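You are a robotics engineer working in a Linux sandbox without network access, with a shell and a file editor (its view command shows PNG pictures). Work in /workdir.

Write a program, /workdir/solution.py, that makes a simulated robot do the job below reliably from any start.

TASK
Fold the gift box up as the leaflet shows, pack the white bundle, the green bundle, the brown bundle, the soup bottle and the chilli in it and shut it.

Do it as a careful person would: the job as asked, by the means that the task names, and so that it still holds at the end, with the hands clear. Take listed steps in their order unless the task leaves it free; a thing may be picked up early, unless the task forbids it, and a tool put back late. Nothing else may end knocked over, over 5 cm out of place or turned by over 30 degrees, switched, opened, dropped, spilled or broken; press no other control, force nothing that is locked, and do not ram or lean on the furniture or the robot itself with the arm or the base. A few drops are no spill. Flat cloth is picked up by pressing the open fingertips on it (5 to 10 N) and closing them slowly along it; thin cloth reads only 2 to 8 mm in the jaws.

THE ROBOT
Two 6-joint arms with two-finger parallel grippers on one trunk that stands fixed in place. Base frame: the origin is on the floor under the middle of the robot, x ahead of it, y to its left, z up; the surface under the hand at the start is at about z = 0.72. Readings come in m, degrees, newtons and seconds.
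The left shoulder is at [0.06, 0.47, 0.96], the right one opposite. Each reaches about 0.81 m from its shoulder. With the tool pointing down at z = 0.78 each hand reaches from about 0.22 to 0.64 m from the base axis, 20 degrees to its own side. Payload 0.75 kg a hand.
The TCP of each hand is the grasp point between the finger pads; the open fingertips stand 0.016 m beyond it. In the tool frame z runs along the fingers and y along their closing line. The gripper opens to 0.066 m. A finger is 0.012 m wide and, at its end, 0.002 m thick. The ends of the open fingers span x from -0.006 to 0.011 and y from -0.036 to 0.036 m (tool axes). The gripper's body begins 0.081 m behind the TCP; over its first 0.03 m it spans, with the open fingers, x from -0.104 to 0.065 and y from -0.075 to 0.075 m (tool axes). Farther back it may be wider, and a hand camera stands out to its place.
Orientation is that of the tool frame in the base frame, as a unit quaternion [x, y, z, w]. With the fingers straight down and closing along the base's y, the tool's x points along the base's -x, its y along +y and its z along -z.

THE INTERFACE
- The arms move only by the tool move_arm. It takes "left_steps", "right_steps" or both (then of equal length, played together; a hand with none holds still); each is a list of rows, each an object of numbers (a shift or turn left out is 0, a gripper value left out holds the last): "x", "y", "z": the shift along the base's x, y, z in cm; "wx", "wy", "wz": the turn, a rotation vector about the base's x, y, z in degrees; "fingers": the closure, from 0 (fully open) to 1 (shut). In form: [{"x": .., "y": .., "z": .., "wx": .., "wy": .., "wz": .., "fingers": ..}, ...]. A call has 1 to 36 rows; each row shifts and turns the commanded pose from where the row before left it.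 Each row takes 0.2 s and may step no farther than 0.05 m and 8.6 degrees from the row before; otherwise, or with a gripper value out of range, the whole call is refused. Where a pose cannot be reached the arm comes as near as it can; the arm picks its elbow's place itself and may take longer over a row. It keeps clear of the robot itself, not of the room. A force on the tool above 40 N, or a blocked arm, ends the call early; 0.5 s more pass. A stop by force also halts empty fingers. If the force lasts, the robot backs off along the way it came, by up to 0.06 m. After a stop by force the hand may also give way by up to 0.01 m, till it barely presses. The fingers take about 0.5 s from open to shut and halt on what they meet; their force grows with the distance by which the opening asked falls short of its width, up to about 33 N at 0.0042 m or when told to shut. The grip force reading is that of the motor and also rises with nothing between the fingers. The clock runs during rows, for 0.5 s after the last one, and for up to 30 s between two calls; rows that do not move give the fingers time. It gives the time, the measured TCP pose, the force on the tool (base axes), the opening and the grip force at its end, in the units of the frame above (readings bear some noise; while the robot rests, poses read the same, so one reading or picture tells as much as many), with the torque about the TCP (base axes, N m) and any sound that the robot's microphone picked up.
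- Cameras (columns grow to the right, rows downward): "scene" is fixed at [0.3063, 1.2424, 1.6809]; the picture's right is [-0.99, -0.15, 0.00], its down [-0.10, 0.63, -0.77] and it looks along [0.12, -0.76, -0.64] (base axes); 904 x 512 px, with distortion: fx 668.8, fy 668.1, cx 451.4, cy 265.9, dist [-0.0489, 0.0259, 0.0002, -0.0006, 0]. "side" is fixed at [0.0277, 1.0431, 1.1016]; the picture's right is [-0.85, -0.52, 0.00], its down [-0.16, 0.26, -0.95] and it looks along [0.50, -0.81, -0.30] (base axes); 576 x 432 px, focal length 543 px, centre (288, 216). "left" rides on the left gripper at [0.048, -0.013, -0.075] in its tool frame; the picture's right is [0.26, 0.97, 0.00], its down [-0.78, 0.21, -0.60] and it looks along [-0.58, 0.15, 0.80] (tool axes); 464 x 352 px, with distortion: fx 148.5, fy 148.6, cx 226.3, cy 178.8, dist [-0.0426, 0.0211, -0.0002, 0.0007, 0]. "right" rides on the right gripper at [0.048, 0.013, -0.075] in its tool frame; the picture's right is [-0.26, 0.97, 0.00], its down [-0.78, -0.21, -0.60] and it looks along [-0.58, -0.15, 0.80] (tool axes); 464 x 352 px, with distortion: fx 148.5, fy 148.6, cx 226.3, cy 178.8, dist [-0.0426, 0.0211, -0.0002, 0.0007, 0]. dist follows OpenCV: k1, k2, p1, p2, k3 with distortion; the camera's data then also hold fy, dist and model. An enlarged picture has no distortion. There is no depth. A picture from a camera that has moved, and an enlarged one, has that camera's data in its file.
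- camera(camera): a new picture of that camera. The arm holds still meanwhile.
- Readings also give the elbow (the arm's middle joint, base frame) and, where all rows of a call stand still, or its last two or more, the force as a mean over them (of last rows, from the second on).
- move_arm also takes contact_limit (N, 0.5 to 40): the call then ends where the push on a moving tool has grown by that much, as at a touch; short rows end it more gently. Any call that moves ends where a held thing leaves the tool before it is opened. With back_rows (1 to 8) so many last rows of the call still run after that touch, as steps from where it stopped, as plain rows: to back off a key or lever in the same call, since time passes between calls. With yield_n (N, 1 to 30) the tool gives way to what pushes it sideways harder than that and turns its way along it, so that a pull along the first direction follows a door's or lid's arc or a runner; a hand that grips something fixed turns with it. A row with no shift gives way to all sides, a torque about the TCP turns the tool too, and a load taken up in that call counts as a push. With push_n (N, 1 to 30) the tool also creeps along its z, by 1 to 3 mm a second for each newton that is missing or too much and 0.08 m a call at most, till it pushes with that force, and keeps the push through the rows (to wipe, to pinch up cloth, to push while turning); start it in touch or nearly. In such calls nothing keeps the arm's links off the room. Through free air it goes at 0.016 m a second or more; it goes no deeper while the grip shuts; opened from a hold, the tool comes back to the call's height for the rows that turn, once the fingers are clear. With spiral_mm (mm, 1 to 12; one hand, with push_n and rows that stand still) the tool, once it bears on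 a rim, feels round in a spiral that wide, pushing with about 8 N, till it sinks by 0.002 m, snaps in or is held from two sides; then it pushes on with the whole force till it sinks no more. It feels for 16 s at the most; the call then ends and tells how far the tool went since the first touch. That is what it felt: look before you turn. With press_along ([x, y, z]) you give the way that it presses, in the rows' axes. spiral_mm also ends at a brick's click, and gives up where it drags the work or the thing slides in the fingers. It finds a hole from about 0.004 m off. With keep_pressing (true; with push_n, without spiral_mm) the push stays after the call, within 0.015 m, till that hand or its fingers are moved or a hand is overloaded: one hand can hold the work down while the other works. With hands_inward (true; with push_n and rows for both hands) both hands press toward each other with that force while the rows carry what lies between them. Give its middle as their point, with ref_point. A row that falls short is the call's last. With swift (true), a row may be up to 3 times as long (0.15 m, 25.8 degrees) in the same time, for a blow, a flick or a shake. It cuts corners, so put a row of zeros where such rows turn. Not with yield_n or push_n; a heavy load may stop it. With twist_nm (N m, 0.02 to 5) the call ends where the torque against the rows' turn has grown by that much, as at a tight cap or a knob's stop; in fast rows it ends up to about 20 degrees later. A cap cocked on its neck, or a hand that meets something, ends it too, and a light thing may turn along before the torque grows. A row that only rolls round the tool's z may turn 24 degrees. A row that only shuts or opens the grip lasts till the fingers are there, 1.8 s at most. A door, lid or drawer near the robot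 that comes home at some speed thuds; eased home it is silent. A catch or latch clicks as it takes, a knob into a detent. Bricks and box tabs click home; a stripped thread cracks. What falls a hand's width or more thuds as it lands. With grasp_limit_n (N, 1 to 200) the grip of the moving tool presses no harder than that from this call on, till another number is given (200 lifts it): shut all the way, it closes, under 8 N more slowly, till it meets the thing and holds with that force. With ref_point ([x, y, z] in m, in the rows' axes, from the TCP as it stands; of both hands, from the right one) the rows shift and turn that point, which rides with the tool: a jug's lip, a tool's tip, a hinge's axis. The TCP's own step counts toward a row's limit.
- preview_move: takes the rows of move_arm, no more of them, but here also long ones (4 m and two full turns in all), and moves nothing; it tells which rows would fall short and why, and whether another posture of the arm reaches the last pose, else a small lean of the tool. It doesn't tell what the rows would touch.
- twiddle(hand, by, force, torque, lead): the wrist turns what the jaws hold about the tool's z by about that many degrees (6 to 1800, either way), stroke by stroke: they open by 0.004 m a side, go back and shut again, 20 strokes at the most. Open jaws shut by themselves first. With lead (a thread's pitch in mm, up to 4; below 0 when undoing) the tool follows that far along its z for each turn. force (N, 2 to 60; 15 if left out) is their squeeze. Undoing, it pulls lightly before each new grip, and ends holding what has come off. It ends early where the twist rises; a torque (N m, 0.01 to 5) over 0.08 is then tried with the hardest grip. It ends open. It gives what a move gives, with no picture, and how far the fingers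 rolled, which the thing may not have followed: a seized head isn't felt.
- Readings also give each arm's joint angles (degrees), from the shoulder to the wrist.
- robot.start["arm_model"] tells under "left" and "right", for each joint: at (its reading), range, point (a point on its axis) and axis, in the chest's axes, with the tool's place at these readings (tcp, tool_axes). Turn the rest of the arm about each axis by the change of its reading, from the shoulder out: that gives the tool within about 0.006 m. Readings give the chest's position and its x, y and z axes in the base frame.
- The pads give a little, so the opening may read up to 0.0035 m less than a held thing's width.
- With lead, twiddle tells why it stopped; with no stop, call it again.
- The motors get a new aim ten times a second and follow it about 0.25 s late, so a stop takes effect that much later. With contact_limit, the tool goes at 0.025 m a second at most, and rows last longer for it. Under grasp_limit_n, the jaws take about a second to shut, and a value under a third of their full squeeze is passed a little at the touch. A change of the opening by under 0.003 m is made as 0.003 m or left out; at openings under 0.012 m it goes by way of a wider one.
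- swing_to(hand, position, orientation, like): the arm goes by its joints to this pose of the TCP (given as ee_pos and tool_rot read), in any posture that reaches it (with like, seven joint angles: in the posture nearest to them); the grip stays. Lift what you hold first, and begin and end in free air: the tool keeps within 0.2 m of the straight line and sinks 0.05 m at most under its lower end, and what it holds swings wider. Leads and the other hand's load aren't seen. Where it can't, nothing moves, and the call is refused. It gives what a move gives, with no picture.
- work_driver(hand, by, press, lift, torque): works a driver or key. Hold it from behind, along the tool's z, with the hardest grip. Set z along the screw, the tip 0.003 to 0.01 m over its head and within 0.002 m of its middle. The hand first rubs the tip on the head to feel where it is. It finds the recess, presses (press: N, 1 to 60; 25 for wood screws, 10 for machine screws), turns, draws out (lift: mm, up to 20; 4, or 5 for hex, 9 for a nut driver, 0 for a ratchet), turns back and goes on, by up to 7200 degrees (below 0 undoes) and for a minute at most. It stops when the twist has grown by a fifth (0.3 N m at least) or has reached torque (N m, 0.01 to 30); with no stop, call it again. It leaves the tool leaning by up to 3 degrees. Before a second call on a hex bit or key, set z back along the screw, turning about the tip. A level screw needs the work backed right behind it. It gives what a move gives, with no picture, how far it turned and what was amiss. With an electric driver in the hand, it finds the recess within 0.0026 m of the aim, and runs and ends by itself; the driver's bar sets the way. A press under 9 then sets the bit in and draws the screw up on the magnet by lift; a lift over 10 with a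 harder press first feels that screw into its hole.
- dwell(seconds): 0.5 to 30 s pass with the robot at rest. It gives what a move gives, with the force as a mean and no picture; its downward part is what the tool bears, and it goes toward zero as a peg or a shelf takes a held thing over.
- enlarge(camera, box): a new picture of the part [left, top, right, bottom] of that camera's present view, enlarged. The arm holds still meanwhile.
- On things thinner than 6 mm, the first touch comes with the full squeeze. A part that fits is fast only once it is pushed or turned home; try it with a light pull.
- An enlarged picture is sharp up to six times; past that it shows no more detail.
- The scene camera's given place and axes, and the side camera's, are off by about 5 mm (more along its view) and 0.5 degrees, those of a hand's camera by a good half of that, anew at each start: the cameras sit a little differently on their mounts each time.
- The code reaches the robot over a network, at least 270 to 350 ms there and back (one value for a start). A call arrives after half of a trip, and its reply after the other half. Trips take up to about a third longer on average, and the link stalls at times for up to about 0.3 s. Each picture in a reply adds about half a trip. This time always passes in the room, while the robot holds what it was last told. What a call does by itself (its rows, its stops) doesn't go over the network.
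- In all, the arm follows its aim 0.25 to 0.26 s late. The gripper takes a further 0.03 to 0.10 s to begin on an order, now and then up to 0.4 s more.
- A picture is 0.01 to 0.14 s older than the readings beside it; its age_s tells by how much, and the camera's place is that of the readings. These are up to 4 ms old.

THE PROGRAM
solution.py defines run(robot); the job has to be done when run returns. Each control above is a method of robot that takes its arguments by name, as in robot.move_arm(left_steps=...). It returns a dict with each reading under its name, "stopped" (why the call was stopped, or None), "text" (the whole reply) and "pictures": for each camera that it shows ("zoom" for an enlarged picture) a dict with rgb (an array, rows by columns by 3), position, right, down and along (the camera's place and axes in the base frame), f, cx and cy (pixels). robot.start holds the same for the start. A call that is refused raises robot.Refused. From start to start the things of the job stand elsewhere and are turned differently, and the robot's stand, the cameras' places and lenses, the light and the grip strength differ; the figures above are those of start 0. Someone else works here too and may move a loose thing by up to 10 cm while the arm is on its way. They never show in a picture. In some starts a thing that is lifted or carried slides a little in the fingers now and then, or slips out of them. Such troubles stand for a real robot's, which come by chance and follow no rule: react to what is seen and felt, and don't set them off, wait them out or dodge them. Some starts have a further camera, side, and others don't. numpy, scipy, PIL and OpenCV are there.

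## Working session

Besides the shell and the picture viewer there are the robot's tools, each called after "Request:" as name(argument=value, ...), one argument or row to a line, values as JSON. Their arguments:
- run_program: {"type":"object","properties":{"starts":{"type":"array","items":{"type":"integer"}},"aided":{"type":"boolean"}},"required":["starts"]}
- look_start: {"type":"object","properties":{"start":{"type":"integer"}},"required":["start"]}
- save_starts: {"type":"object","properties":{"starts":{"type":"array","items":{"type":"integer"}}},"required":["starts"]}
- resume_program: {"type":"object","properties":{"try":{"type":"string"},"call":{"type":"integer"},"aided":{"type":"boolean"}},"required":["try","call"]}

Start 0 reads:
t: 0.0
left_ee_pos: [0.3999, 0.117, 0.9591]
left_tool_rot: [0.003, 1.0, 0.009, -0.009]
left_contact_force: [-0.4, 0.7, -0.7]
left_wrist_torque: [0.03, 0.0, 0.0]
left_gripper_width: 0.066
left_finger_force: 0.1
left_joint angles: [46.1, 28.8, 0.0, 68.0, 0.1, 84.7, 45.7]
left_elbow: [0.197, 0.3281, 1.1941]
right_ee_pos: [0.3222, -0.1437, 1.0219]
right_tool_rot: [-0.002, 1.0, -0.01, -0.007]
right_contact_force: [-0.6, -0.2, 0.1]
right_wrist_torque: [-0.02, 0.02, 0.03]
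right_gripper_width: 0.066
right_finger_force: 0.0
right_joint angles: [51.2, 12.7, 0.0, 80.8, 0.0, 87.9, 50.9]
right_elbow: [0.1369, -0.373, 1.24]
chest position: [-0.0, -0.0002, 0.96]
chest axes: [[1.0, -0.0004, 0.0], [0.0004, 1.0, 0.0], [0.0, 0.0, 1.0]]
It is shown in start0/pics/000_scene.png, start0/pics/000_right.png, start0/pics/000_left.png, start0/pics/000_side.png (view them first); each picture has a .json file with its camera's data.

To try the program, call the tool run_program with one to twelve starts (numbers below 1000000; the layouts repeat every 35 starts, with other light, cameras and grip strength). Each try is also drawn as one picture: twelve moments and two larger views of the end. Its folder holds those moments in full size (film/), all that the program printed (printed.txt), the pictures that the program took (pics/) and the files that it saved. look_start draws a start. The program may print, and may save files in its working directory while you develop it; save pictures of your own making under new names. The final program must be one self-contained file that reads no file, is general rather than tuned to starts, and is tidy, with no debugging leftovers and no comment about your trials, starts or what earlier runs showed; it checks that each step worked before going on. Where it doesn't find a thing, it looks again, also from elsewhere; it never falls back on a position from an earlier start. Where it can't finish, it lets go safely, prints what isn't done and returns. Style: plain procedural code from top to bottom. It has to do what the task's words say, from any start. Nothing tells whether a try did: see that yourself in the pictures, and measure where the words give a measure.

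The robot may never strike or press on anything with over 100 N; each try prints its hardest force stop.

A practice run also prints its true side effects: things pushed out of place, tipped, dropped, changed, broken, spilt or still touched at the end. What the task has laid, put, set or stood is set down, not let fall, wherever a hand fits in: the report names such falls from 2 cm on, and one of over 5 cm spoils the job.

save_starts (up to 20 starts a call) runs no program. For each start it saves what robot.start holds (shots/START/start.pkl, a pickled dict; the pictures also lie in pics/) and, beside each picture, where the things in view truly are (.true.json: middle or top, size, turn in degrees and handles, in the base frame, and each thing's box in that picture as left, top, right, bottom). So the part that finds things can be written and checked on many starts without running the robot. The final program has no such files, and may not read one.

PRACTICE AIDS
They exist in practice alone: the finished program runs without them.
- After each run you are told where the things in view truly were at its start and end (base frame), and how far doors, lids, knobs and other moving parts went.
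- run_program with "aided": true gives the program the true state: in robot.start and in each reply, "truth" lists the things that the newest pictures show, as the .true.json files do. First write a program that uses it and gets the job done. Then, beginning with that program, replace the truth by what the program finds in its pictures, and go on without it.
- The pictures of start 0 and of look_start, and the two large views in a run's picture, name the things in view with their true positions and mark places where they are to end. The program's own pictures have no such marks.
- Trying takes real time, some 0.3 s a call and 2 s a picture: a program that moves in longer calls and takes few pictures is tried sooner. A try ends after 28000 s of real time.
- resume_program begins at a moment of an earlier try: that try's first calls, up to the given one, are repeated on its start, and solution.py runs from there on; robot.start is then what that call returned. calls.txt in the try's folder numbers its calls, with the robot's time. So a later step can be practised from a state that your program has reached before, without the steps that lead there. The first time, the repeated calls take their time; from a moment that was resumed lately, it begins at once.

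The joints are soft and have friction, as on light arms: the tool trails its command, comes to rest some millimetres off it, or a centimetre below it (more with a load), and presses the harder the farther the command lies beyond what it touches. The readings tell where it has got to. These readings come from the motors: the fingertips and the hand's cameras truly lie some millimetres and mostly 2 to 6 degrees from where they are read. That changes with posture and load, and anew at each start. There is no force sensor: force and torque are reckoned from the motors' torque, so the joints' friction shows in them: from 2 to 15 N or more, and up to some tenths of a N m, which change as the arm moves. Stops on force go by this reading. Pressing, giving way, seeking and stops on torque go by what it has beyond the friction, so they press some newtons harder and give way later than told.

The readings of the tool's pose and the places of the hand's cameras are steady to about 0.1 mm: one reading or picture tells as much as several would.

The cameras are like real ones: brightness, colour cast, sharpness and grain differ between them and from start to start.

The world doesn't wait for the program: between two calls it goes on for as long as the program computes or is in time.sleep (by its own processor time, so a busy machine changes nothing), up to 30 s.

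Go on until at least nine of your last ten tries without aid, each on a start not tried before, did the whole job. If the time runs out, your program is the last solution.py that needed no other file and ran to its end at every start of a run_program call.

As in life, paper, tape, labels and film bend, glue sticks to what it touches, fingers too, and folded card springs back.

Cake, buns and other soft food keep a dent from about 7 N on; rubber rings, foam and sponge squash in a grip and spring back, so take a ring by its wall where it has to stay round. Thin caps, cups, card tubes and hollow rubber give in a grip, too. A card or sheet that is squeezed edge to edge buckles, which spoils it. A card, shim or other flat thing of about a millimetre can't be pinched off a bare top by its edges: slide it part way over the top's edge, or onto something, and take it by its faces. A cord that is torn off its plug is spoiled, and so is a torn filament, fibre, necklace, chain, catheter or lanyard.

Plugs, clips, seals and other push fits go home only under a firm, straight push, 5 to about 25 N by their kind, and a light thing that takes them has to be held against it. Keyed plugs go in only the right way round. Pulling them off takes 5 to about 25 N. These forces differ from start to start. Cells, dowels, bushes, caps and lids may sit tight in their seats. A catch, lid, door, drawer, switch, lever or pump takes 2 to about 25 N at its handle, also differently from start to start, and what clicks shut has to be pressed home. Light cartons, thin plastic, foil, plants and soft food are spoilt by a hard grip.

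```bash
cd /workdir && ls -laR . | head -50 && cat start0/pics/*.json | head -150; nproc; free -g; python3 -c "import cv2, scipy, numpy; print(cv2.__version__, scipy.__version__, numpy.__version__)"; pip list 2>/dev/null
```

```text
.:
total 16
drwxr-xr-x  4 agent agent 4096 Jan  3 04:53 .
drwxr-xr-x 22 root  root  4096 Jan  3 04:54 ..
drwxr-xr-x  2 agent agent 4096 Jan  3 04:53 pics
drwxr-xr-x  3 agent agent 4096 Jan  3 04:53 start0

./pics:
total 8
drwxr-xr-x 2 agent agent 4096 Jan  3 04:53 .
drwxr-xr-x 4 agent agent 4096 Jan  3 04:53 ..

./start0:
total 12
drwxr-xr-x 3 agent agent 4096 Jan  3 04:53 .
drwxr-xr-x 4 agent agent 4096 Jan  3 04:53 ..
drwxr-xr-x 2 agent agent 4096 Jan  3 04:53 pics

./start0/pics:
total 1528
drwxr-xr-x 2 agent agent   4096 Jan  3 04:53 .
drwxr-xr-x 3 agent agent   4096 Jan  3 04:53 ..
-rw-r--r-- 1 agent agent    275 Jan  1  1970 000_left.json
-rw-r--r-- 1 agent agent 248577 Jan  1  1970 000_left.png
-rw-r--r-- 1 agent agent    277 Jan  1  1970 000_right.json
-rw-r--r-- 1 agent agent 223640 Jan  1  1970 000_right.png
-rw-r--r-- 1 agent agent    276 Jan  1  1970 000_scene.json
-rw-r--r-- 1 agent agent 601558 Jan  1  1970 000_scene.png
-rw-r--r-- 1 agent agent    199 Jan  1  1970 000_side.json
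-rw-r--r-- 1 agent agent 461795 Jan  1  1970 000_side.png
{"position": [0.3533, 0.103, 1.0338], "right": [-0.2506, 0.9679, 0.0208], "down": [0.7872, 0.1912, 0.5863], "along": [0.5635, 0.1633, -0.8098], "f": 148.5, "cx": 226.3, "cy": 178.8, "fy": 148.6, "dist": [-0.0426, 0.0211, -0.0002, 0.0007, 0], "model": "radial", "age_s": 0.05}{"position": [0.2743, -0.1291, 1.0967], "right": [0.252, 0.9675, -0.0212], "down": [0.7849, -0.1916, 0.5892], "along": [0.566, -0.1651, -0.8077], "f": 148.5, "cx": 226.3, "cy": 178.8, "fy": 148.6, "dist": [-0.0426, 0.0211, -0.0002, 0.0007, 0], "model": "radial", "age_s": 0.04}{"position": [0.3063, 1.2424, 1.6809], "right": [-0.9885, -0.1511, 0.0], "down": [-0.0966, 0.6321, -0.7689], "along": [0.1162, -0.76, -0.6394], "f": 668.8, "cx": 451.4, "cy": 265.9, "fy": 668.1, "dist": [-0.0489, 0.0259, 0.0002, -0.0006, 0], "model": "radial", "age_s": 0.033}{"position": [0.0277, 1.0431, 1.1016], "right": [-0.8537, -0.5207, 0.0], "down": [-0.1582, 0.2594, -0.9527], "along": [0.4961, -0.8134, -0.3038], "f": 543.1, "cx": 288.0, "cy": 216.0, "age_s": 0.025}2
               total        used        free      shared  buff/cache   available
Mem:               3           0           3           0           0           3
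Swap:              0           0           0
4.12.0 1.16.1 2.3.5
```

View /workdir/start0/pics/000_scene.png

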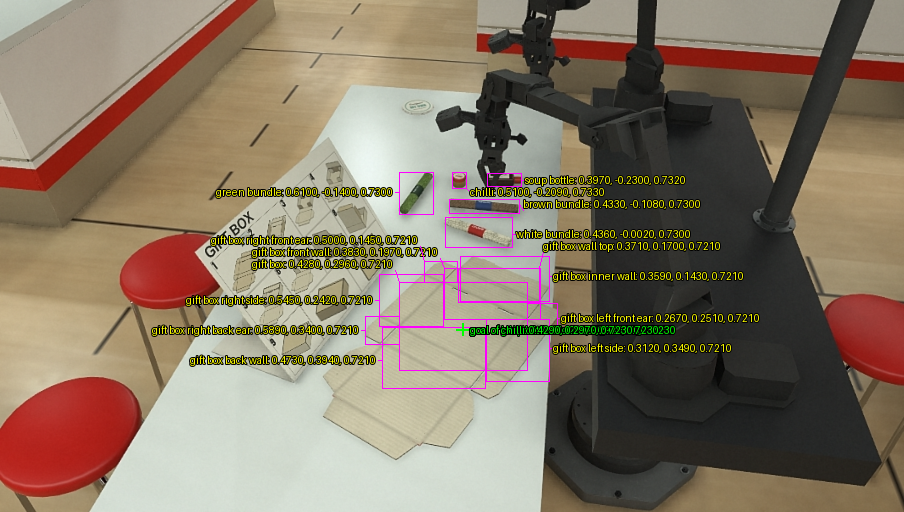

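View /workdir/start0/pics/000_right.png

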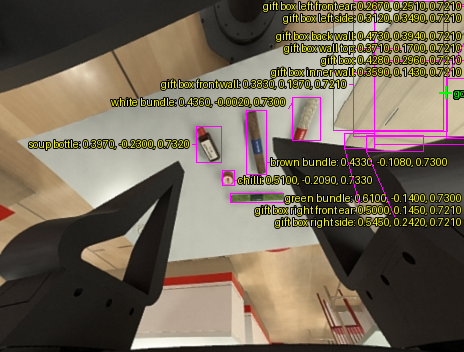

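View /workdir/start0/pics/000_left.png

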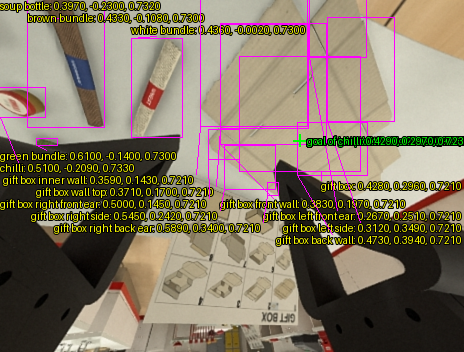

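View /workdir/start0/pics/000_side.png

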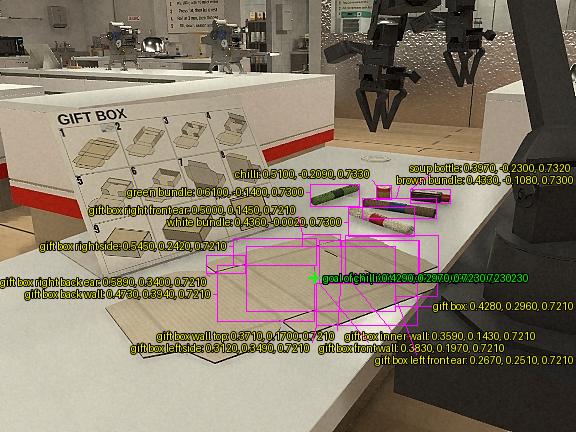

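Request:
save_starts(
  starts=[0,1,2,3,4,5,6,7,8,9,10,11,12,13,14,15,16,17,18,19],
)

```text
shots/0: start.pkl, pics/000_scene.true.json, pics/000_right.true.json, pics/000_left.true.json, pics/000_side.true.json
shots/1: start.pkl, pics/000_scene.true.json, pics/000_right.true.json, pics/000_left.true.json, pics/000_side.true.json
shots/2: start.pkl, pics/000_scene.true.json, pics/000_right.true.json, pics/000_left.true.json, pics/000_side.true.json
shots/3: start.pkl, pics/000_scene.true.json, pics/000_right.true.json, pics/000_left.true.json, pics/000_side.true.json
shots/4: start.pkl, pics/000_scene.true.json, pics/000_right.true.json, pics/000_left.true.json, pics/000_side.true.json
shots/5: start.pkl, pics/000_scene.true.json, pics/000_right.true.json, pics/000_left.true.json, pics/000_side.true.json
shots/6: start.pkl, pics/000_scene.true.json, pics/000_right.true.json, pics/000_left.true.json, pics/000_side.true.json
shots/7: start.pkl, pics/000_scene.true.json, pics/000_right.true.json, pics/000_left.true.json, pics/000_side.true.json
shots/8: start.pkl, pics/000_scene.true.json, pics/000_right.true.json, pics/000_left.true.json, pics/000_side.true.json
shots/9: start.pkl, pics/000_scene.true.json, pics/000_right.true.json, pics/000_left.true.json, pics/000_side.true.json
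shots/10: start.pkl, pics/000_scene.true.json, pics/000_right.true.json, pics/000_left.true.json, pics/000_side.true.json
shots/11: start.pkl, pics/000_scene.true.json, pics/000_right.true.json, pics/000_left.true.json, pics/000_side.true.json
shots/12: start.pkl, pics/000_scene.true.json, pics/000_right.true.json, pics/000_left.true.json, pics/000_side.true.json
shots/13: start.pkl, pics/000_scene.true.json, pics/000_right.true.json, pics/000_left.true.json, pics/000_side.true.json
shots/14: start.pkl, pics/000_scene.true.json, pics/000_right.true.json, pics/000_left.true.json, pics/000_side.true.json
shots/15: start.pkl, pics/000_scene.true.json, pics/000_right.true.json, pics/000_left.true.json, pics/000_side.true.json
shots/16: start.pkl, pics/000_scene.true.json, pics/000_right.true.json, pics/000_left.true.json, pics/000_side.true.json
shots/17: start.pkl, pics/000_scene.true.json, pics/000_right.true.json, pics/000_left.true.json, pics/000_side.true.json
shots/18: start.pkl, pics/000_scene.true.json, pics/000_right.true.json, pics/000_left.true.json, pics/000_side.true.json
shots/19: start.pkl, pics/000_scene.true.json, pics/000_right.true.json, pics/000_left.true.json, pics/000_side.true.json
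```

```bash
cd /workdir && cat > solution.py <<'EOF'
import numpy as np, pickle
from PIL import Image
def run(robot):
    s = robot.start
    print(s.keys())
    print(s['text'])
    print(s.get('arm_model'))
    print(s.get('truth'))
    for i,(cam,box) in enumerate([("side",[40,90,290,290]),("side",[50,100,170,190]),("side",[150,100,270,190]),("side",[60,160,180,250]),("side",[160,140,280,230]),("side",[70,200,190,290]),("side",[170,180,290,270]),("scene",[190,130,400,390]),("scene",[310,240,570,470]),("scene",[390,160,530,260])]):
        r = robot.enlarge(camera=cam, box=box)
        print(r['text'])
        p = r['pictures']['zoom']
        print({k:v for k,v in p.items() if k!='rgb'}, p['rgb'].shape)
EOF
```

```text
(no output)
```

Request:
run_program(
  starts=[0],
  aided=true,
)

```text
start 0: the program ran to its end; ended at 5 s after 10 calls; force stops 0; side effects: none; picture: runs/002_start0/film.png
truly, at the start (base frame, m): gift box middle [0.428, 0.296, 0.721], turned -25.0 degrees; white bundle middle [0.436, -0.002, 0.73], turned -22.0 degrees; gift box inside top [0.429, 0.297, 0.723], turned -25.0 degrees; green bundle middle [0.61, -0.14, 0.73], turned -101.0 degrees; brown bundle middle [0.433, -0.108, 0.73], turned 0.0 degrees; soup bottle middle [0.397, -0.23, 0.732], turned -173.0 degrees; chilli middle [0.51, -0.209, 0.733], turned -7.0 degrees; gift box inner wall middle [0.359, 0.143, 0.721], turned to -0.0 degrees (shut 90.0, open 0.0); gift box wall top middle [0.371, 0.17, 0.721], turned to -0.0 degrees (shut 90.0, open 0.0); gift box front wall middle [0.383, 0.197, 0.721], turned to -0.0 degrees (shut 90.0, open 0.0); gift box right front ear middle [0.5, 0.145, 0.721], turned to -0.0 degrees (shut 90.0, open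 0.0); gift box left front ear middle [0.267, 0.251, 0.721], turned to -0.0 degrees (shut 90.0, open 0.0); gift box right side middle [0.545, 0.242, 0.721], turned to 0.0 degrees (shut 90.0, open 0.0); gift box left side middle [0.312, 0.349, 0.721], turned to 0.0 degrees (shut 90.0, open 0.0); gift box back wall middle [0.473, 0.394, 0.721], turned to -0.0 degrees (shut 90.0, open 0.0); gift box right back ear middle [0.589, 0.34, 0.721], turned to 0.0 degrees (shut 90.0, open 0.0)
truly, at the end (base frame, m): gift box middle [0.428, 0.296, 0.721], turned -25.0 degrees; white bundle middle [0.436, -0.002, 0.73], turned -22.0 degrees; gift box inside top [0.429, 0.297, 0.723], turned -25.0 degrees; green bundle middle [0.61, -0.14, 0.73], turned -101.0 degrees; brown bundle middle [0.433, -0.108, 0.73], turned 0.0 degrees; soup bottle middle [0.397, -0.23, 0.732], turned -173.0 degrees; chilli middle [0.51, -0.209, 0.733], turned -7.0 degrees; gift box inner wall middle [0.359, 0.143, 0.721], turned to -0.0 degrees (shut 90.0, open 0.0); gift box wall top middle [0.371, 0.17, 0.721], turned to -0.0 degrees (shut 90.0, open 0.0); gift box front wall middle [0.383, 0.197, 0.721], turned to -0.0 degrees (shut 90.0, open 0.0); gift box right front ear middle [0.5, 0.145, 0.721], turned to -0.0 degrees (shut 90.0, open 0.0); gift box left front ear middle [0.267, 0.251, 0.721], turned to -0.0 degrees (shut 90.0, open 0.0); gift box right side middle [0.545, 0.242, 0.721], turned to 0.0 degrees (shut 90.0, open 0.0); gift box left side middle [0.312, 0.349, 0.721], turned to 0.0 degrees (shut 90.0, open 0.0); gift box back wall middle [0.473, 0.394, 0.721], turned to -0.0 degrees (shut 90.0, open 0.0); gift box right back ear middle [0.589, 0.34, 0.721], turned to 0.0 degrees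 (shut 90.0, open 0.0)
truly, parts that move: gift box inner wall turns from 90 (shut) to 0 (open) degrees: -0 at the start, -0 to -0 on the way, -0 at the end; gift box wall top turns from 90 (shut) to 0 (open) degrees: -0 at the start, -0 to -0 on the way, -0 at the end; gift box front wall turns from 90 (shut) to 0 (open) degrees: -0 at the start, -0 to -0 on the way, -0 at the end; gift box right front ear turns from 90 (shut) to 0 (open) degrees: -0 at the start, -0 to -0 on the way, -0 at the end; gift box left front ear turns from 90 (shut) to 0 (open) degrees: -0 at the start, -0 to -0 on the way, -0 at the end; gift box right side turns from 90 (shut) to 0 (open) degrees: 0 at the start, 0 to 0 on the way, 0 at the end; gift box left side turns from 90 (shut) to 0 (open) degrees: 0 at the start, 0 to 0 on the way, 0 at the end; gift box back wall turns from 90 (shut) to 0 (open) degrees: -0 at the start, -0 to -0 on the way, -0 at the end
582,  0.2594, -0.9527]), 'along': array([ 0.4961, -0.8134, -0.3038]), 'f': 2606.7, 'cx': 1142.4, 'cy': 556.8, 'age_s': 0.032} (432, 576, 3)
4.80 times; it has an f, cx and cy of its own
{'position': array([0.0277, 1.0431, 1.1016]), 'right': array([-0.8537, -0.5207,  0.    ]), 'down': array([-0.1582,  0.2594, -0.9527]), 'along': array([ 0.4961, -0.8134, -0.3038]), 'f': 2606.7, 'cx': 662.4, 'cy': 556.8, 'age_s': 0.038} (432, 576, 3)
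4.80 times; it has an f, cx and cy of its own
{'position': array([0.0277, 1.0431, 1.1016]), 'right': array([-0.8537, -0.5207,  0.    ]), 'down': array([-0.1582,  0.2594, -0.9527]), 'along': array([ 0.4961, -0.8134, -0.3038]), 'f': 2606.7, 'cx': 1094.4, 'cy': 268.8, 'age_s': 0.022} (432, 576, 3)
4.80 times; it has an f, cx and cy of its own
{'position': array([0.0277, 1.0431, 1.1016]), 'right': array([-0.8537, -0.5207,  0.    ]), 'down': array([-0.1582,  0.2594, -0.9527]), 'along': array([ 0.4961, -0.8134, -0.3038]), 'f': 2606.7, 'cx': 614.4, 'cy': 364.8, 'age_s': 0.038} (432, 576, 3)
4.80 times; it has an f, cx and cy of its own
{'position': array([0.0277, 1.0431, 1.1016]), 'right': array([-0.8537, -0.5207,  0.    ]), 'down': array([-0.1582,  0.2594, -0.9527]), 'along': array([ 0.4961, -0.8134, -0.3038]), 'f': 2606.7, 'cx': 1046.4, 'cy': 76.8, 'age_s': 0.045} (432, 576, 3)
4.80 times; it has an f, cx and cy of its own
{'position': array([0.0277, 1.0431, 1.1016]), 'right': array([-0.8537, -0.5207,  0.    ]), 'down': array([-0.1582,  0.2594, -0.9527]), 'along': array([ 0.4961, -0.8134, -0.3038]), 'f': 2606.7, 'cx': 566.4, 'cy': 172.8, 'age_s': 0.028} (432, 576, 3)
1.96 times; it has an f, cx and cy of its own
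{'position': array([0.3063, 1.2424, 1.6809]), 'right': array([-0.9885, -0.1511,  0.    ]), 'down': array([-0.0966,  0.6321, -0.7689]), 'along': array([ 0.1162, -0.76  , -0.6394]), 'f': 1307.7, 'cx': 759.7, 'cy': 268.1, 'age_s': 0.019} (513, 904, 3)
2.22 times; it has an f, cx and cy of its own
{'position': array([0.3063, 1.2424, 1.6809]), 'right': array([-0.9885, -0.1511,  0.    ]), 'down': array([-0.0966,  0.6321, -0.7689]), 'along': array([ 0.1162, -0.76  , -0.6394]), 'f': 1481.9, 'cx': 477.2, 'cy': 57.4, 'age_s': 0.036} (513, 904, 3)
5.11 times; it has an f, cx and cy of its own
{'position': array([0.3063, 1.2424, 1.6809]), 'right': array([-0.9885, -0.1511,  0.    ]), 'down': array([-0.0966,  0.6321, -0.7689]), 'along': array([ 0.1162, -0.76  , -0.6394]), 'f': 3417.9, 'cx': 407.7, 'cy': 542.9, 'age_s': 0.029} (513, 904, 3)
```

```bash
cd /workdir && ls -R runs/002_start0 && head -c 9000 runs/002_start0/printed.txt; cat runs/002_start0/calls.txt; python3 -m json.tool shots/0/pics/000_scene.true.json | tr -d ' \n' | sed 's/{"name/\n{"name/g'
```

```text
runs/002_start0:
calls.txt
film
film.png
pics
printed.txt
solution.py

runs/002_start0/film:
00_0s.png
01_0s.png
02_0s.png
03_0s.png
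04_0s.png
05_0s.png
06_5s.png
07_5s.png
08_5s.png
09_5s.png
10_5s.png
11_5s.png

runs/002_start0/pics:
000_left.json
000_left.png
000_right.json
000_right.png
000_scene.json
000_scene.png
000_side.json
000_side.png
001_zoom.json
001_zoom.png
002_zoom.json
002_zoom.png
003_zoom.json
003_zoom.png
004_zoom.json
004_zoom.png
005_zoom.json
005_zoom.png
006_zoom.json
006_zoom.png
007_zoom.json
007_zoom.png
008_zoom.json
008_zoom.png
009_zoom.json
009_zoom.png
010_zoom.json
010_zoom.png
dict_keys(['stopped', 'text', 't', 'left_ee_pos', 'left_tool_rot', 'left_contact_force', 'left_wrist_torque', 'left_gripper_width', 'left_finger_force', 'left_joint angles', 'left_elbow', 'right_ee_pos', 'right_tool_rot', 'right_contact_force', 'right_wrist_torque', 'right_gripper_width', 'right_finger_force', 'right_joint angles', 'right_elbow', 'chest position', 'chest axes', 'truth', 'pictures', 'arm_model'])
t: 0.0
left_ee_pos: [0.3999, 0.117, 0.9591]
left_tool_rot: [0.003, 1.0, 0.009, -0.009]
left_contact_force: [-0.4, 0.7, -0.7]
left_wrist_torque: [0.03, 0.0, 0.0]
left_gripper_width: 0.066
left_finger_force: 0.1
left_joint angles: [46.1, 28.8, 0.0, 68.0, 0.1, 84.7, 45.7]
left_elbow: [0.197, 0.3281, 1.1941]
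right_ee_pos: [0.3222, -0.1437, 1.0219]
right_tool_rot: [-0.002, 1.0, -0.01, -0.007]
right_contact_force: [-0.6, -0.2, 0.1]
right_wrist_torque: [-0.02, 0.02, 0.03]
right_gripper_width: 0.066
right_finger_force: 0.0
right_joint angles: [51.2, 12.7, 0.0, 80.8, 0.0, 87.9, 50.9]
right_elbow: [0.1369, -0.373, 1.24]
chest position: [-0.0, -0.0002, 0.96]
chest axes: [[1.0, -0.0004, 0.0], [0.0004, 1.0, 0.0], [0.0, 0.0, 1.0]]
{'left': {'at': [46.06, 28.79, 0.0, 67.98, 0.09, 84.65, 45.7], 'range': [[-175.0, 175.0], [-104.0, 70.0], [0.0, 0.0], [2.0, 178.0], [-175.0, 175.0], [-105.0, 126.0], [-175.0, 175.0]], 'point': [[0.06, 0.47, -0.048], [0.06, 0.47, 0.0], [0.06, 0.47, 0.0], [0.1965, 0.3284, 0.2342], [0.3343, 0.1854, 0.2107], [0.4032, 0.1139, 0.1989], [0.4013, 0.1156, 0.0942]], 'axis': [[0.0, 0.0, -1.0], [0.72, 0.694, 0.0], [0.0, 0.0, 0.0], [0.72, 0.694, 0.0], [-0.6891, 0.715, 0.1179], [0.7199, 0.6941, -0.0016], [0.0184, -0.0168, 0.9997]], 'slides': [False, False, False, False, False, False, False], 'tcp': [0.3996, 0.1172, -0.0008], 'tool_axes': [[-0.9998, 0.0052, 0.0177], [0.0055, 0.9998, 0.0167], [-0.0176, 0.0167, -0.9997]]}, 'right': {'at': [51.21, 12.67, 0.0, 80.78, 0.01, 87.92, 50.94], 'range': [[-175.0, 175.0], [-104.0, 70.0], [0.0, 0.0], [2.0, 178.0], [-175.0, 175.0], [-105.0, 126.0], [-175.0, 175.0]], 'point': [[0.06, -0.47, -0.0481], [0.06, -0.47, 0.0], [0.06, -0.47, 0.0], [0.1376, -0.3734, 0.2796], [0.2627, -0.2178, 0.2676], [0.3252, -0.14, 0.2616], [0.3236, -0.142, 0.1569]], 'axis': [[0.0, 0.0, 1.0], [-0.7795, 0.6264, 0.0], [0.0, 0.0, 0.0], [-0.7795, 0.6264, 0.0], [0.6253, 0.7781, -0.0602], [-0.7795, 0.6264, 0.0001], [-0.0151, -0.0186, -0.9997]], 'slides': [False, False, False, False, False, False, False], 'tcp': [0.3223, -0.1437, 0.0619], 'tool_axes': [[-0.9999, -0.0039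, 0.0144], [-0.0042, 0.9998, -0.0186], [-0.0143, -0.0186, -0.9997]]}}
[{'name': 'gift box', 'centre': [0.428, 0.296, 0.721], 'size': [0.203, 0.163, 0.003], 'yaw': -25.0, 'tilt': 0, 'foot_top_z': [0.72, 0.723]}, {'name': 'white bundle', 'centre': [0.436, -0.002, 0.73], 'size': [0.17, 0.024, 0.02], 'yaw': -22.0, 'tilt': 0, 'foot_top_z': [0.72, 0.74]}, {'name': 'gift box inside', 'top': [0.429, 0.297, 0.723], 'size': [0.176, 0.126], 'yaw': -25.0}, {'name': 'green bundle', 'centre': [0.61, -0.14, 0.73], 'size': [0.17, 0.024, 0.02], 'yaw': -101.0, 'tilt': 0, 'foot_top_z': [0.72, 0.74]}, {'name': 'brown bundle', 'centre': [0.433, -0.108, 0.73], 'size': [0.17, 0.024, 0.02], 'yaw': 0.0, 'tilt': 0, 'foot_top_z': [0.72, 0.74]}, {'name': 'soup bottle', 'centre': [0.397, -0.23, 0.732], 'size': [0.094, 0.032, 0.024], 'yaw': -173.0, 'tilt': 0, 'foot_top_z': [0.72, 0.744]}, {'name': 'chilli', 'centre': [0.51, -0.209, 0.733], 'size': [0.036, 0.036, 0.026], 'yaw': -7.0, 'tilt': 0, 'foot_top_z': [0.72, 0.746]}, {'name': 'gift box inner wall', 'centre': [0.359, 0.143, 0.721], 'handles': [[0.351, 0.127, 0.721]], 'moves': 'turns', 'axis': [-0.91, 0.42, 0.0], 'pivot': [0.369, 0.167, 0.721], 'now': -0.0, 'shut_open': [90.0, 0.0]}, {'name': 'gift box wall top', 'centre': [0.371, 0.17, 0.721], 'moves': 'turns', 'axis': [-0.91, 0.42, 0.0], 'pivot': [0.372, 0.173, 0.721], 'now': -0.0, 'shut_open': [90.0, 0.0]}, {'name': 'gift box front wall', 'centre': [0.383, 0.197, 0.721], 'moves': 'turns', 'axis': [-0.91, 0.42, 0.0], 'pivot': [0.394, 0.222, 0.721], 'now': -0.0, 'shut_open': [90.0, 0.0]}, {'name': 'gift box right front ear', 'centre': [0.5, 0.145, 0.721], 'handles': [[0.487, 0.126, 0.721]], 'moves': 'turns', 'axis': [-0.91, 0.42, 0.0], 'pivot': [0.513, 0.171, 0.721], 'now': -0.0, 'shut_open': [90.0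, 0.0]}, {'name': 'gift box left front ear', 'centre': [0.267, 0.251, 0.721], 'handles': [[0.267, 0.226, 0.721]], 'moves': 'turns', 'axis': [-0.91, 0.42, 0.0], 'pivot': [0.279, 0.278, 0.721], 'now': -0.0, 'shut_open': [90.0, 0.0]}, {'name': 'gift box right side', 'centre': [0.545, 0.242, 0.721], 'moves': 'turns', 'axis': [-0.42, -0.91, 0.0], 'pivot': [0.521, 0.253, 0.721], 'now': 0.0, 'shut_open': [90.0, 0.0]}, {'name': 'gift box left side', 'centre': [0.312, 0.349, 0.721], 'moves': 'turns', 'axis': [0.42, 0.91, 0.0], 'pivot': [0.336, 0.338, 0.721], 'now': 0.0, 'shut_open': [90.0, 0.0]}, {'name': 'gift box back wall', 'centre': [0.473, 0.394, 0.721], 'moves': 'turns', 'axis': [0.91, -0.42, 0.0], 'pivot': [0.462, 0.37, 0.721], 'now': -0.0, 'shut_open': [90.0, 0.0]}, {'name': 'gift box right back ear', 'centre': [0.589, 0.34, 0.721], 'handles': [[0.595, 0.363, 0.721]], 'moves': 'turns', 'axis': [0.91, -0.42, 0.0], 'pivot': [0.578, 0.313, 0.721], 'now': 0.0, 'shut_open': [90.0, 0.0]}]
2.16 times; it has an f, cx and cy of its own
{'position': array([0.0277, 1.0431, 1.1016]), 'right': array([-0.8537, -0.5207,  0.    ]), 'down': array([-0.1582,  0.2594, -0.9527]), 'along': array([ 0.4961, -0.8134, -0.3038]), 'f': 1173.0, 'cx': 553.7, 'cy': 272.2, 'age_s': 0.049} (432, 576, 3)
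4.80 times; it has an f, cx and cy of its own
{'position': array([0.0277, 1.0431, 1.1016]), 'right': array([-0.8537, -0.5207,  0.    ]), 'down': array([-0.1582,  0.2594, -0.9527]), 'along': array([ 0.4961, -0.8134, -0.3038]), 'f': 2606.7, 'cx': 1142.4, 'cy': 556.8, 'age_s': 0.032} (432, 576, 3)
4.80 times; it has an f, cx and cy of its own
{'position': array([0.0277, 1.0431, 1.1016]), 'right': array([-0.8537, -0.5207,  0.    ]), 'down': array([-0.1582,  0.2594, -0.9527]), 'along': array([ 0.4961, -0.8134, -0.3038]), 'f': 2606.7, 'cx': 662.4, 'cy': 556.8, 'age_s': 0.038} (432, 576, 3)
4.80 times; it has an f, cx and cy of its own
{'position': array([0.0277, 1.0431, 1.1016]), 'right': array([-0.8537, -0.5207,  0.    ]), 'down': array([-0.1582,  0.2594, -0.9527]), 'along': array([ 0.4961, -0.8134, -0.3038]), 'f': 2606.7, 'cx': 1094.4, 'cy': 268.8, 'age_s': 0.022} (432, 576, 3)
4.80 times; it has an f, cx and cy of its own
{'position': array([0.0277, 1.0431, 1.1016]), 'right': array([-0.8537, -0.5207,  0.    ]), 'down': array([-0.1582,  0.2594, -0.9527]), 'along': array([ 0.4961, -0.8134, -0.3038]), 'f': 2606.7, 'cx': 614.4, 'cy': 364.8, 'age_s': 0.038} (432, 576, 3)
4.80 times; it has an f, cx and cy of its own
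{'position': array([0.0277, 1.0431, 1.1016]), 'right': array([-0.8537, -0.5207,  0.    ]), 'down': array([-0.1582,  0.2594, -0.9527]), 'along': array([ 0.4961, -0.8134, -0.3038]), 'f': 2606.7, 'cx': 1046.4, 'cy': 76.8, 'age_s': 0.045} (432, 576, 3)
4.80 times; it has an f, cx and cy of its own
{'position': array([0.0277, 1.0431, 1.1016]), 'right': array([-0.8537, -0.5207,  0.    ]), 'down': array([-0.1582,  0.2594, -0.9527]), 'along': array([ 0.4961, -0.8134, -0.3038]), 'f': 2606.7, 'cx': 566.4, 'cy': 172.8, 'age_s': 0.028} (432, 576, 3)
1.96 times; it has an f, cx and cy of its own
{'position': array([0.3063, 1.2424, 1.6809]), 'right': array([-0.9885, -0.1511,  0.    ]), 'down': array([-0.0966,  0.6321, -0.7689]), 'along': array([ 0.1162, -0.76  , -0.6394]), 'f': 1307.7, 'cx': 759.7, 'cy': 268.1, 'age_s': 0.019} (513, 904, 3)
2.22 times; it has an f, cx and cy of its own
{'position': array([0.3063, 1.2424, 1.6809]), 'right': array([-0.9885, -0.1511,  0.    ]), 'down': array([-0.0966,  0.6321, -0.7689]), 'along': array([ 0.1162, -0.76  , -0.6394]), 'f': 1481.9, 'cx': 477.2, 'cy': 57.4, 'age_s': 0.036} (513, 904, 3)
5.11 times; it has an f, cx and cy of its own
{'position': array([0.3063, 1.2424, 1.6809]), 'right': array([-0.9885, -0.1511,  0.    ]), 'down': array([-0.0966,  0.6321, -0.7689]), 'along': array([ 0.1162, -0.76  , -0.6394]), 'f': 3417.9, 'cx': 407.7, 'cy': 542.9, 'age_s': 0.029} (513, 904, 3)
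1 0.2 s enlarge
2 0.6 s enlarge
3 1.1 s enlarge
4 1.5 s enlarge
5 2.0 s enlarge
6 2.4 s enlarge
7 2.9 s enlarge
8 3.3 s enlarge
9 3.8 s enlarge
10 4.2 s enlarge
{"time_s":0.0,"things":[
{"name":"giftbox","centre":[0.428,0.296,0.721],"size":[0.203,0.163,0.003],"yaw":-25.0,"tilt":0,"foot_top_z":[0.72,0.723],"box":[399,282,527,370]},
{"name":"whitebundle","centre":[0.436,-0.002,0.73],"size":[0.17,0.024,0.02],"yaw":-22.0,"tilt":0,"foot_top_z":[0.72,0.74],"box":[445,217,512,247]},
{"name":"giftboxinside","top":[0.429,0.297,0.723],"size":[0.176,0.126],"yaw":-25.0},
{"name":"greenbundle","centre":[0.61,-0.14,0.73],"size":[0.17,0.024,0.02],"yaw":-101.0,"tilt":0,"foot_top_z":[0.72,0.74],"box":[399,172,433,214]},
{"name":"brownbundle","centre":[0.433,-0.108,0.73],"size":[0.17,0.024,0.02],"yaw":0.0,"tilt":0,"foot_top_z":[0.72,0.74],"box":[449,199,519,213]},
{"name":"soupbottle","centre":[0.397,-0.23,0.732],"size":[0.094,0.032,0.024],"yaw":-173.0,"tilt":0,"foot_top_z":[0.72,0.744],"box":[487,173,521,186]},
{"name":"chilli","centre":[0.51,-0.209,0.733],"size":[0.036,0.036,0.026],"yaw":-7.0,"tilt":0,"foot_top_z":[0.72,0.746],"box":[452,172,466,188]},
{"name":"giftboxinnerwall","centre":[0.359,0.143,0.721],"handles":[[0.351,0.127,0.721]],"moves":"turns","axis":[-0.91,0.42,0.0],"pivot":[0.369,0.167,0.721],"now":-0.0,"shut_open":[90.0,0.0],"box":[460,256,549,301]},
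{"name":"giftboxwalltop","centre":[0.371,0.17,0.721],"moves":"turns","axis":[-0.91,0.42,0.0],"pivot":[0.372,0.173,0.721],"now":-0.0,"shut_open":[90.0,0.0],"box":[458,268,539,302]},
{"name":"giftboxfrontwall","centre":[0.383,0.197,0.721],"moves":"turns","axis":[-0.91,0.42,0.0],"pivot":[0.394,0.222,0.721],"now":-0.0,"shut_open":[90.0,0.0],"box":[444,268,540,319]},
{"name":"giftboxrightfrontear","centre":[0.5,0.145,0.721],"handles":[[0.487,0.126,0.721]],"moves":"turns","axis":[-0.91,0.42,0.0],"pivot":[0.513,0.171,0.721],"now":-0.0,"shut_open":[90.0,0.0],"box":[424,261,457,282]},
{"name":"giftboxleftfrontear","centre":[0.267,0.251,0.721],"handles":[[0.267,0.226,0.721]],"moves":"turns","axis":[-0.91,0.42,0.0],"pivot":[0.279,0.278,0.721],"now":-0.0,"shut_open":[90.0,0.0],"box":[527,303,557,329]},
{"name":"giftboxrightside","centre":[0.545,0.242,0.721],"moves":"turns","axis":[-0.42,-0.91,0.0],"pivot":[0.521,0.253,0.721],"now":0.0,"shut_open":[90.0,0.0],"box":[379,274,443,326]},
{"name":"giftboxleftside","centre":[0.312,0.349,0.721],"moves":"turns","axis":[0.42,0.91,0.0],"pivot":[0.336,0.338,0.721],"now":0.0,"shut_open":[90.0,0.0],"box":[486,319,549,381]},
{"name":"giftboxbackwall","centre":[0.473,0.394,0.721],"moves":"turns","axis":[0.91,-0.42,0.0],"pivot":[0.462,0.37,0.721],"now":-0.0,"shut_open":[90.0,0.0],"box":[382,327,485,388]},
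{"name":"giftboxrightbackear","centre":[0.589,0.34,0.721],"handles":[[0.595,0.363,0.721]],"moves":"turns","axis":[0.91,-0.42,0.0],"pivot":[0.578,0.313,0.721],"now":0.0,"shut_open":[90.0,0.0],"box":[365,316,399,344]}]}
```

View /workdir/runs/002_start0/pics/001_zoom.png

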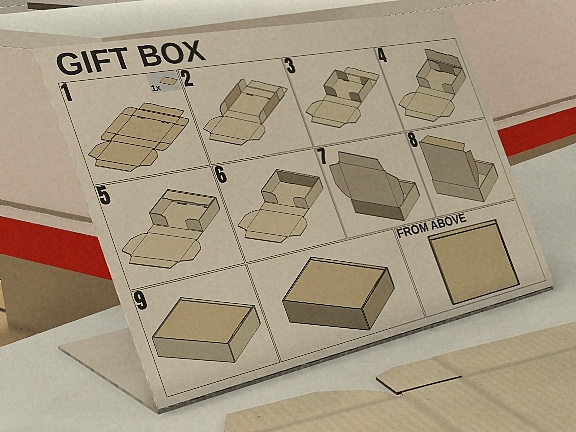

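```bash
cd /workdir && mkdir -p tmp && python3 -c "
from PIL import Image
ims=[Image.open(f'runs/002_start0/pics/00{i}_zoom.png') for i in range(2,8)]
W=Image.new('RGB',(576*2,432*3))
for k,im in enumerate(ims): W.paste(im,((k%2)*576,(k//2)*432))
W.save('tmp/leaf.png')
"
```

```text
(no output)
```

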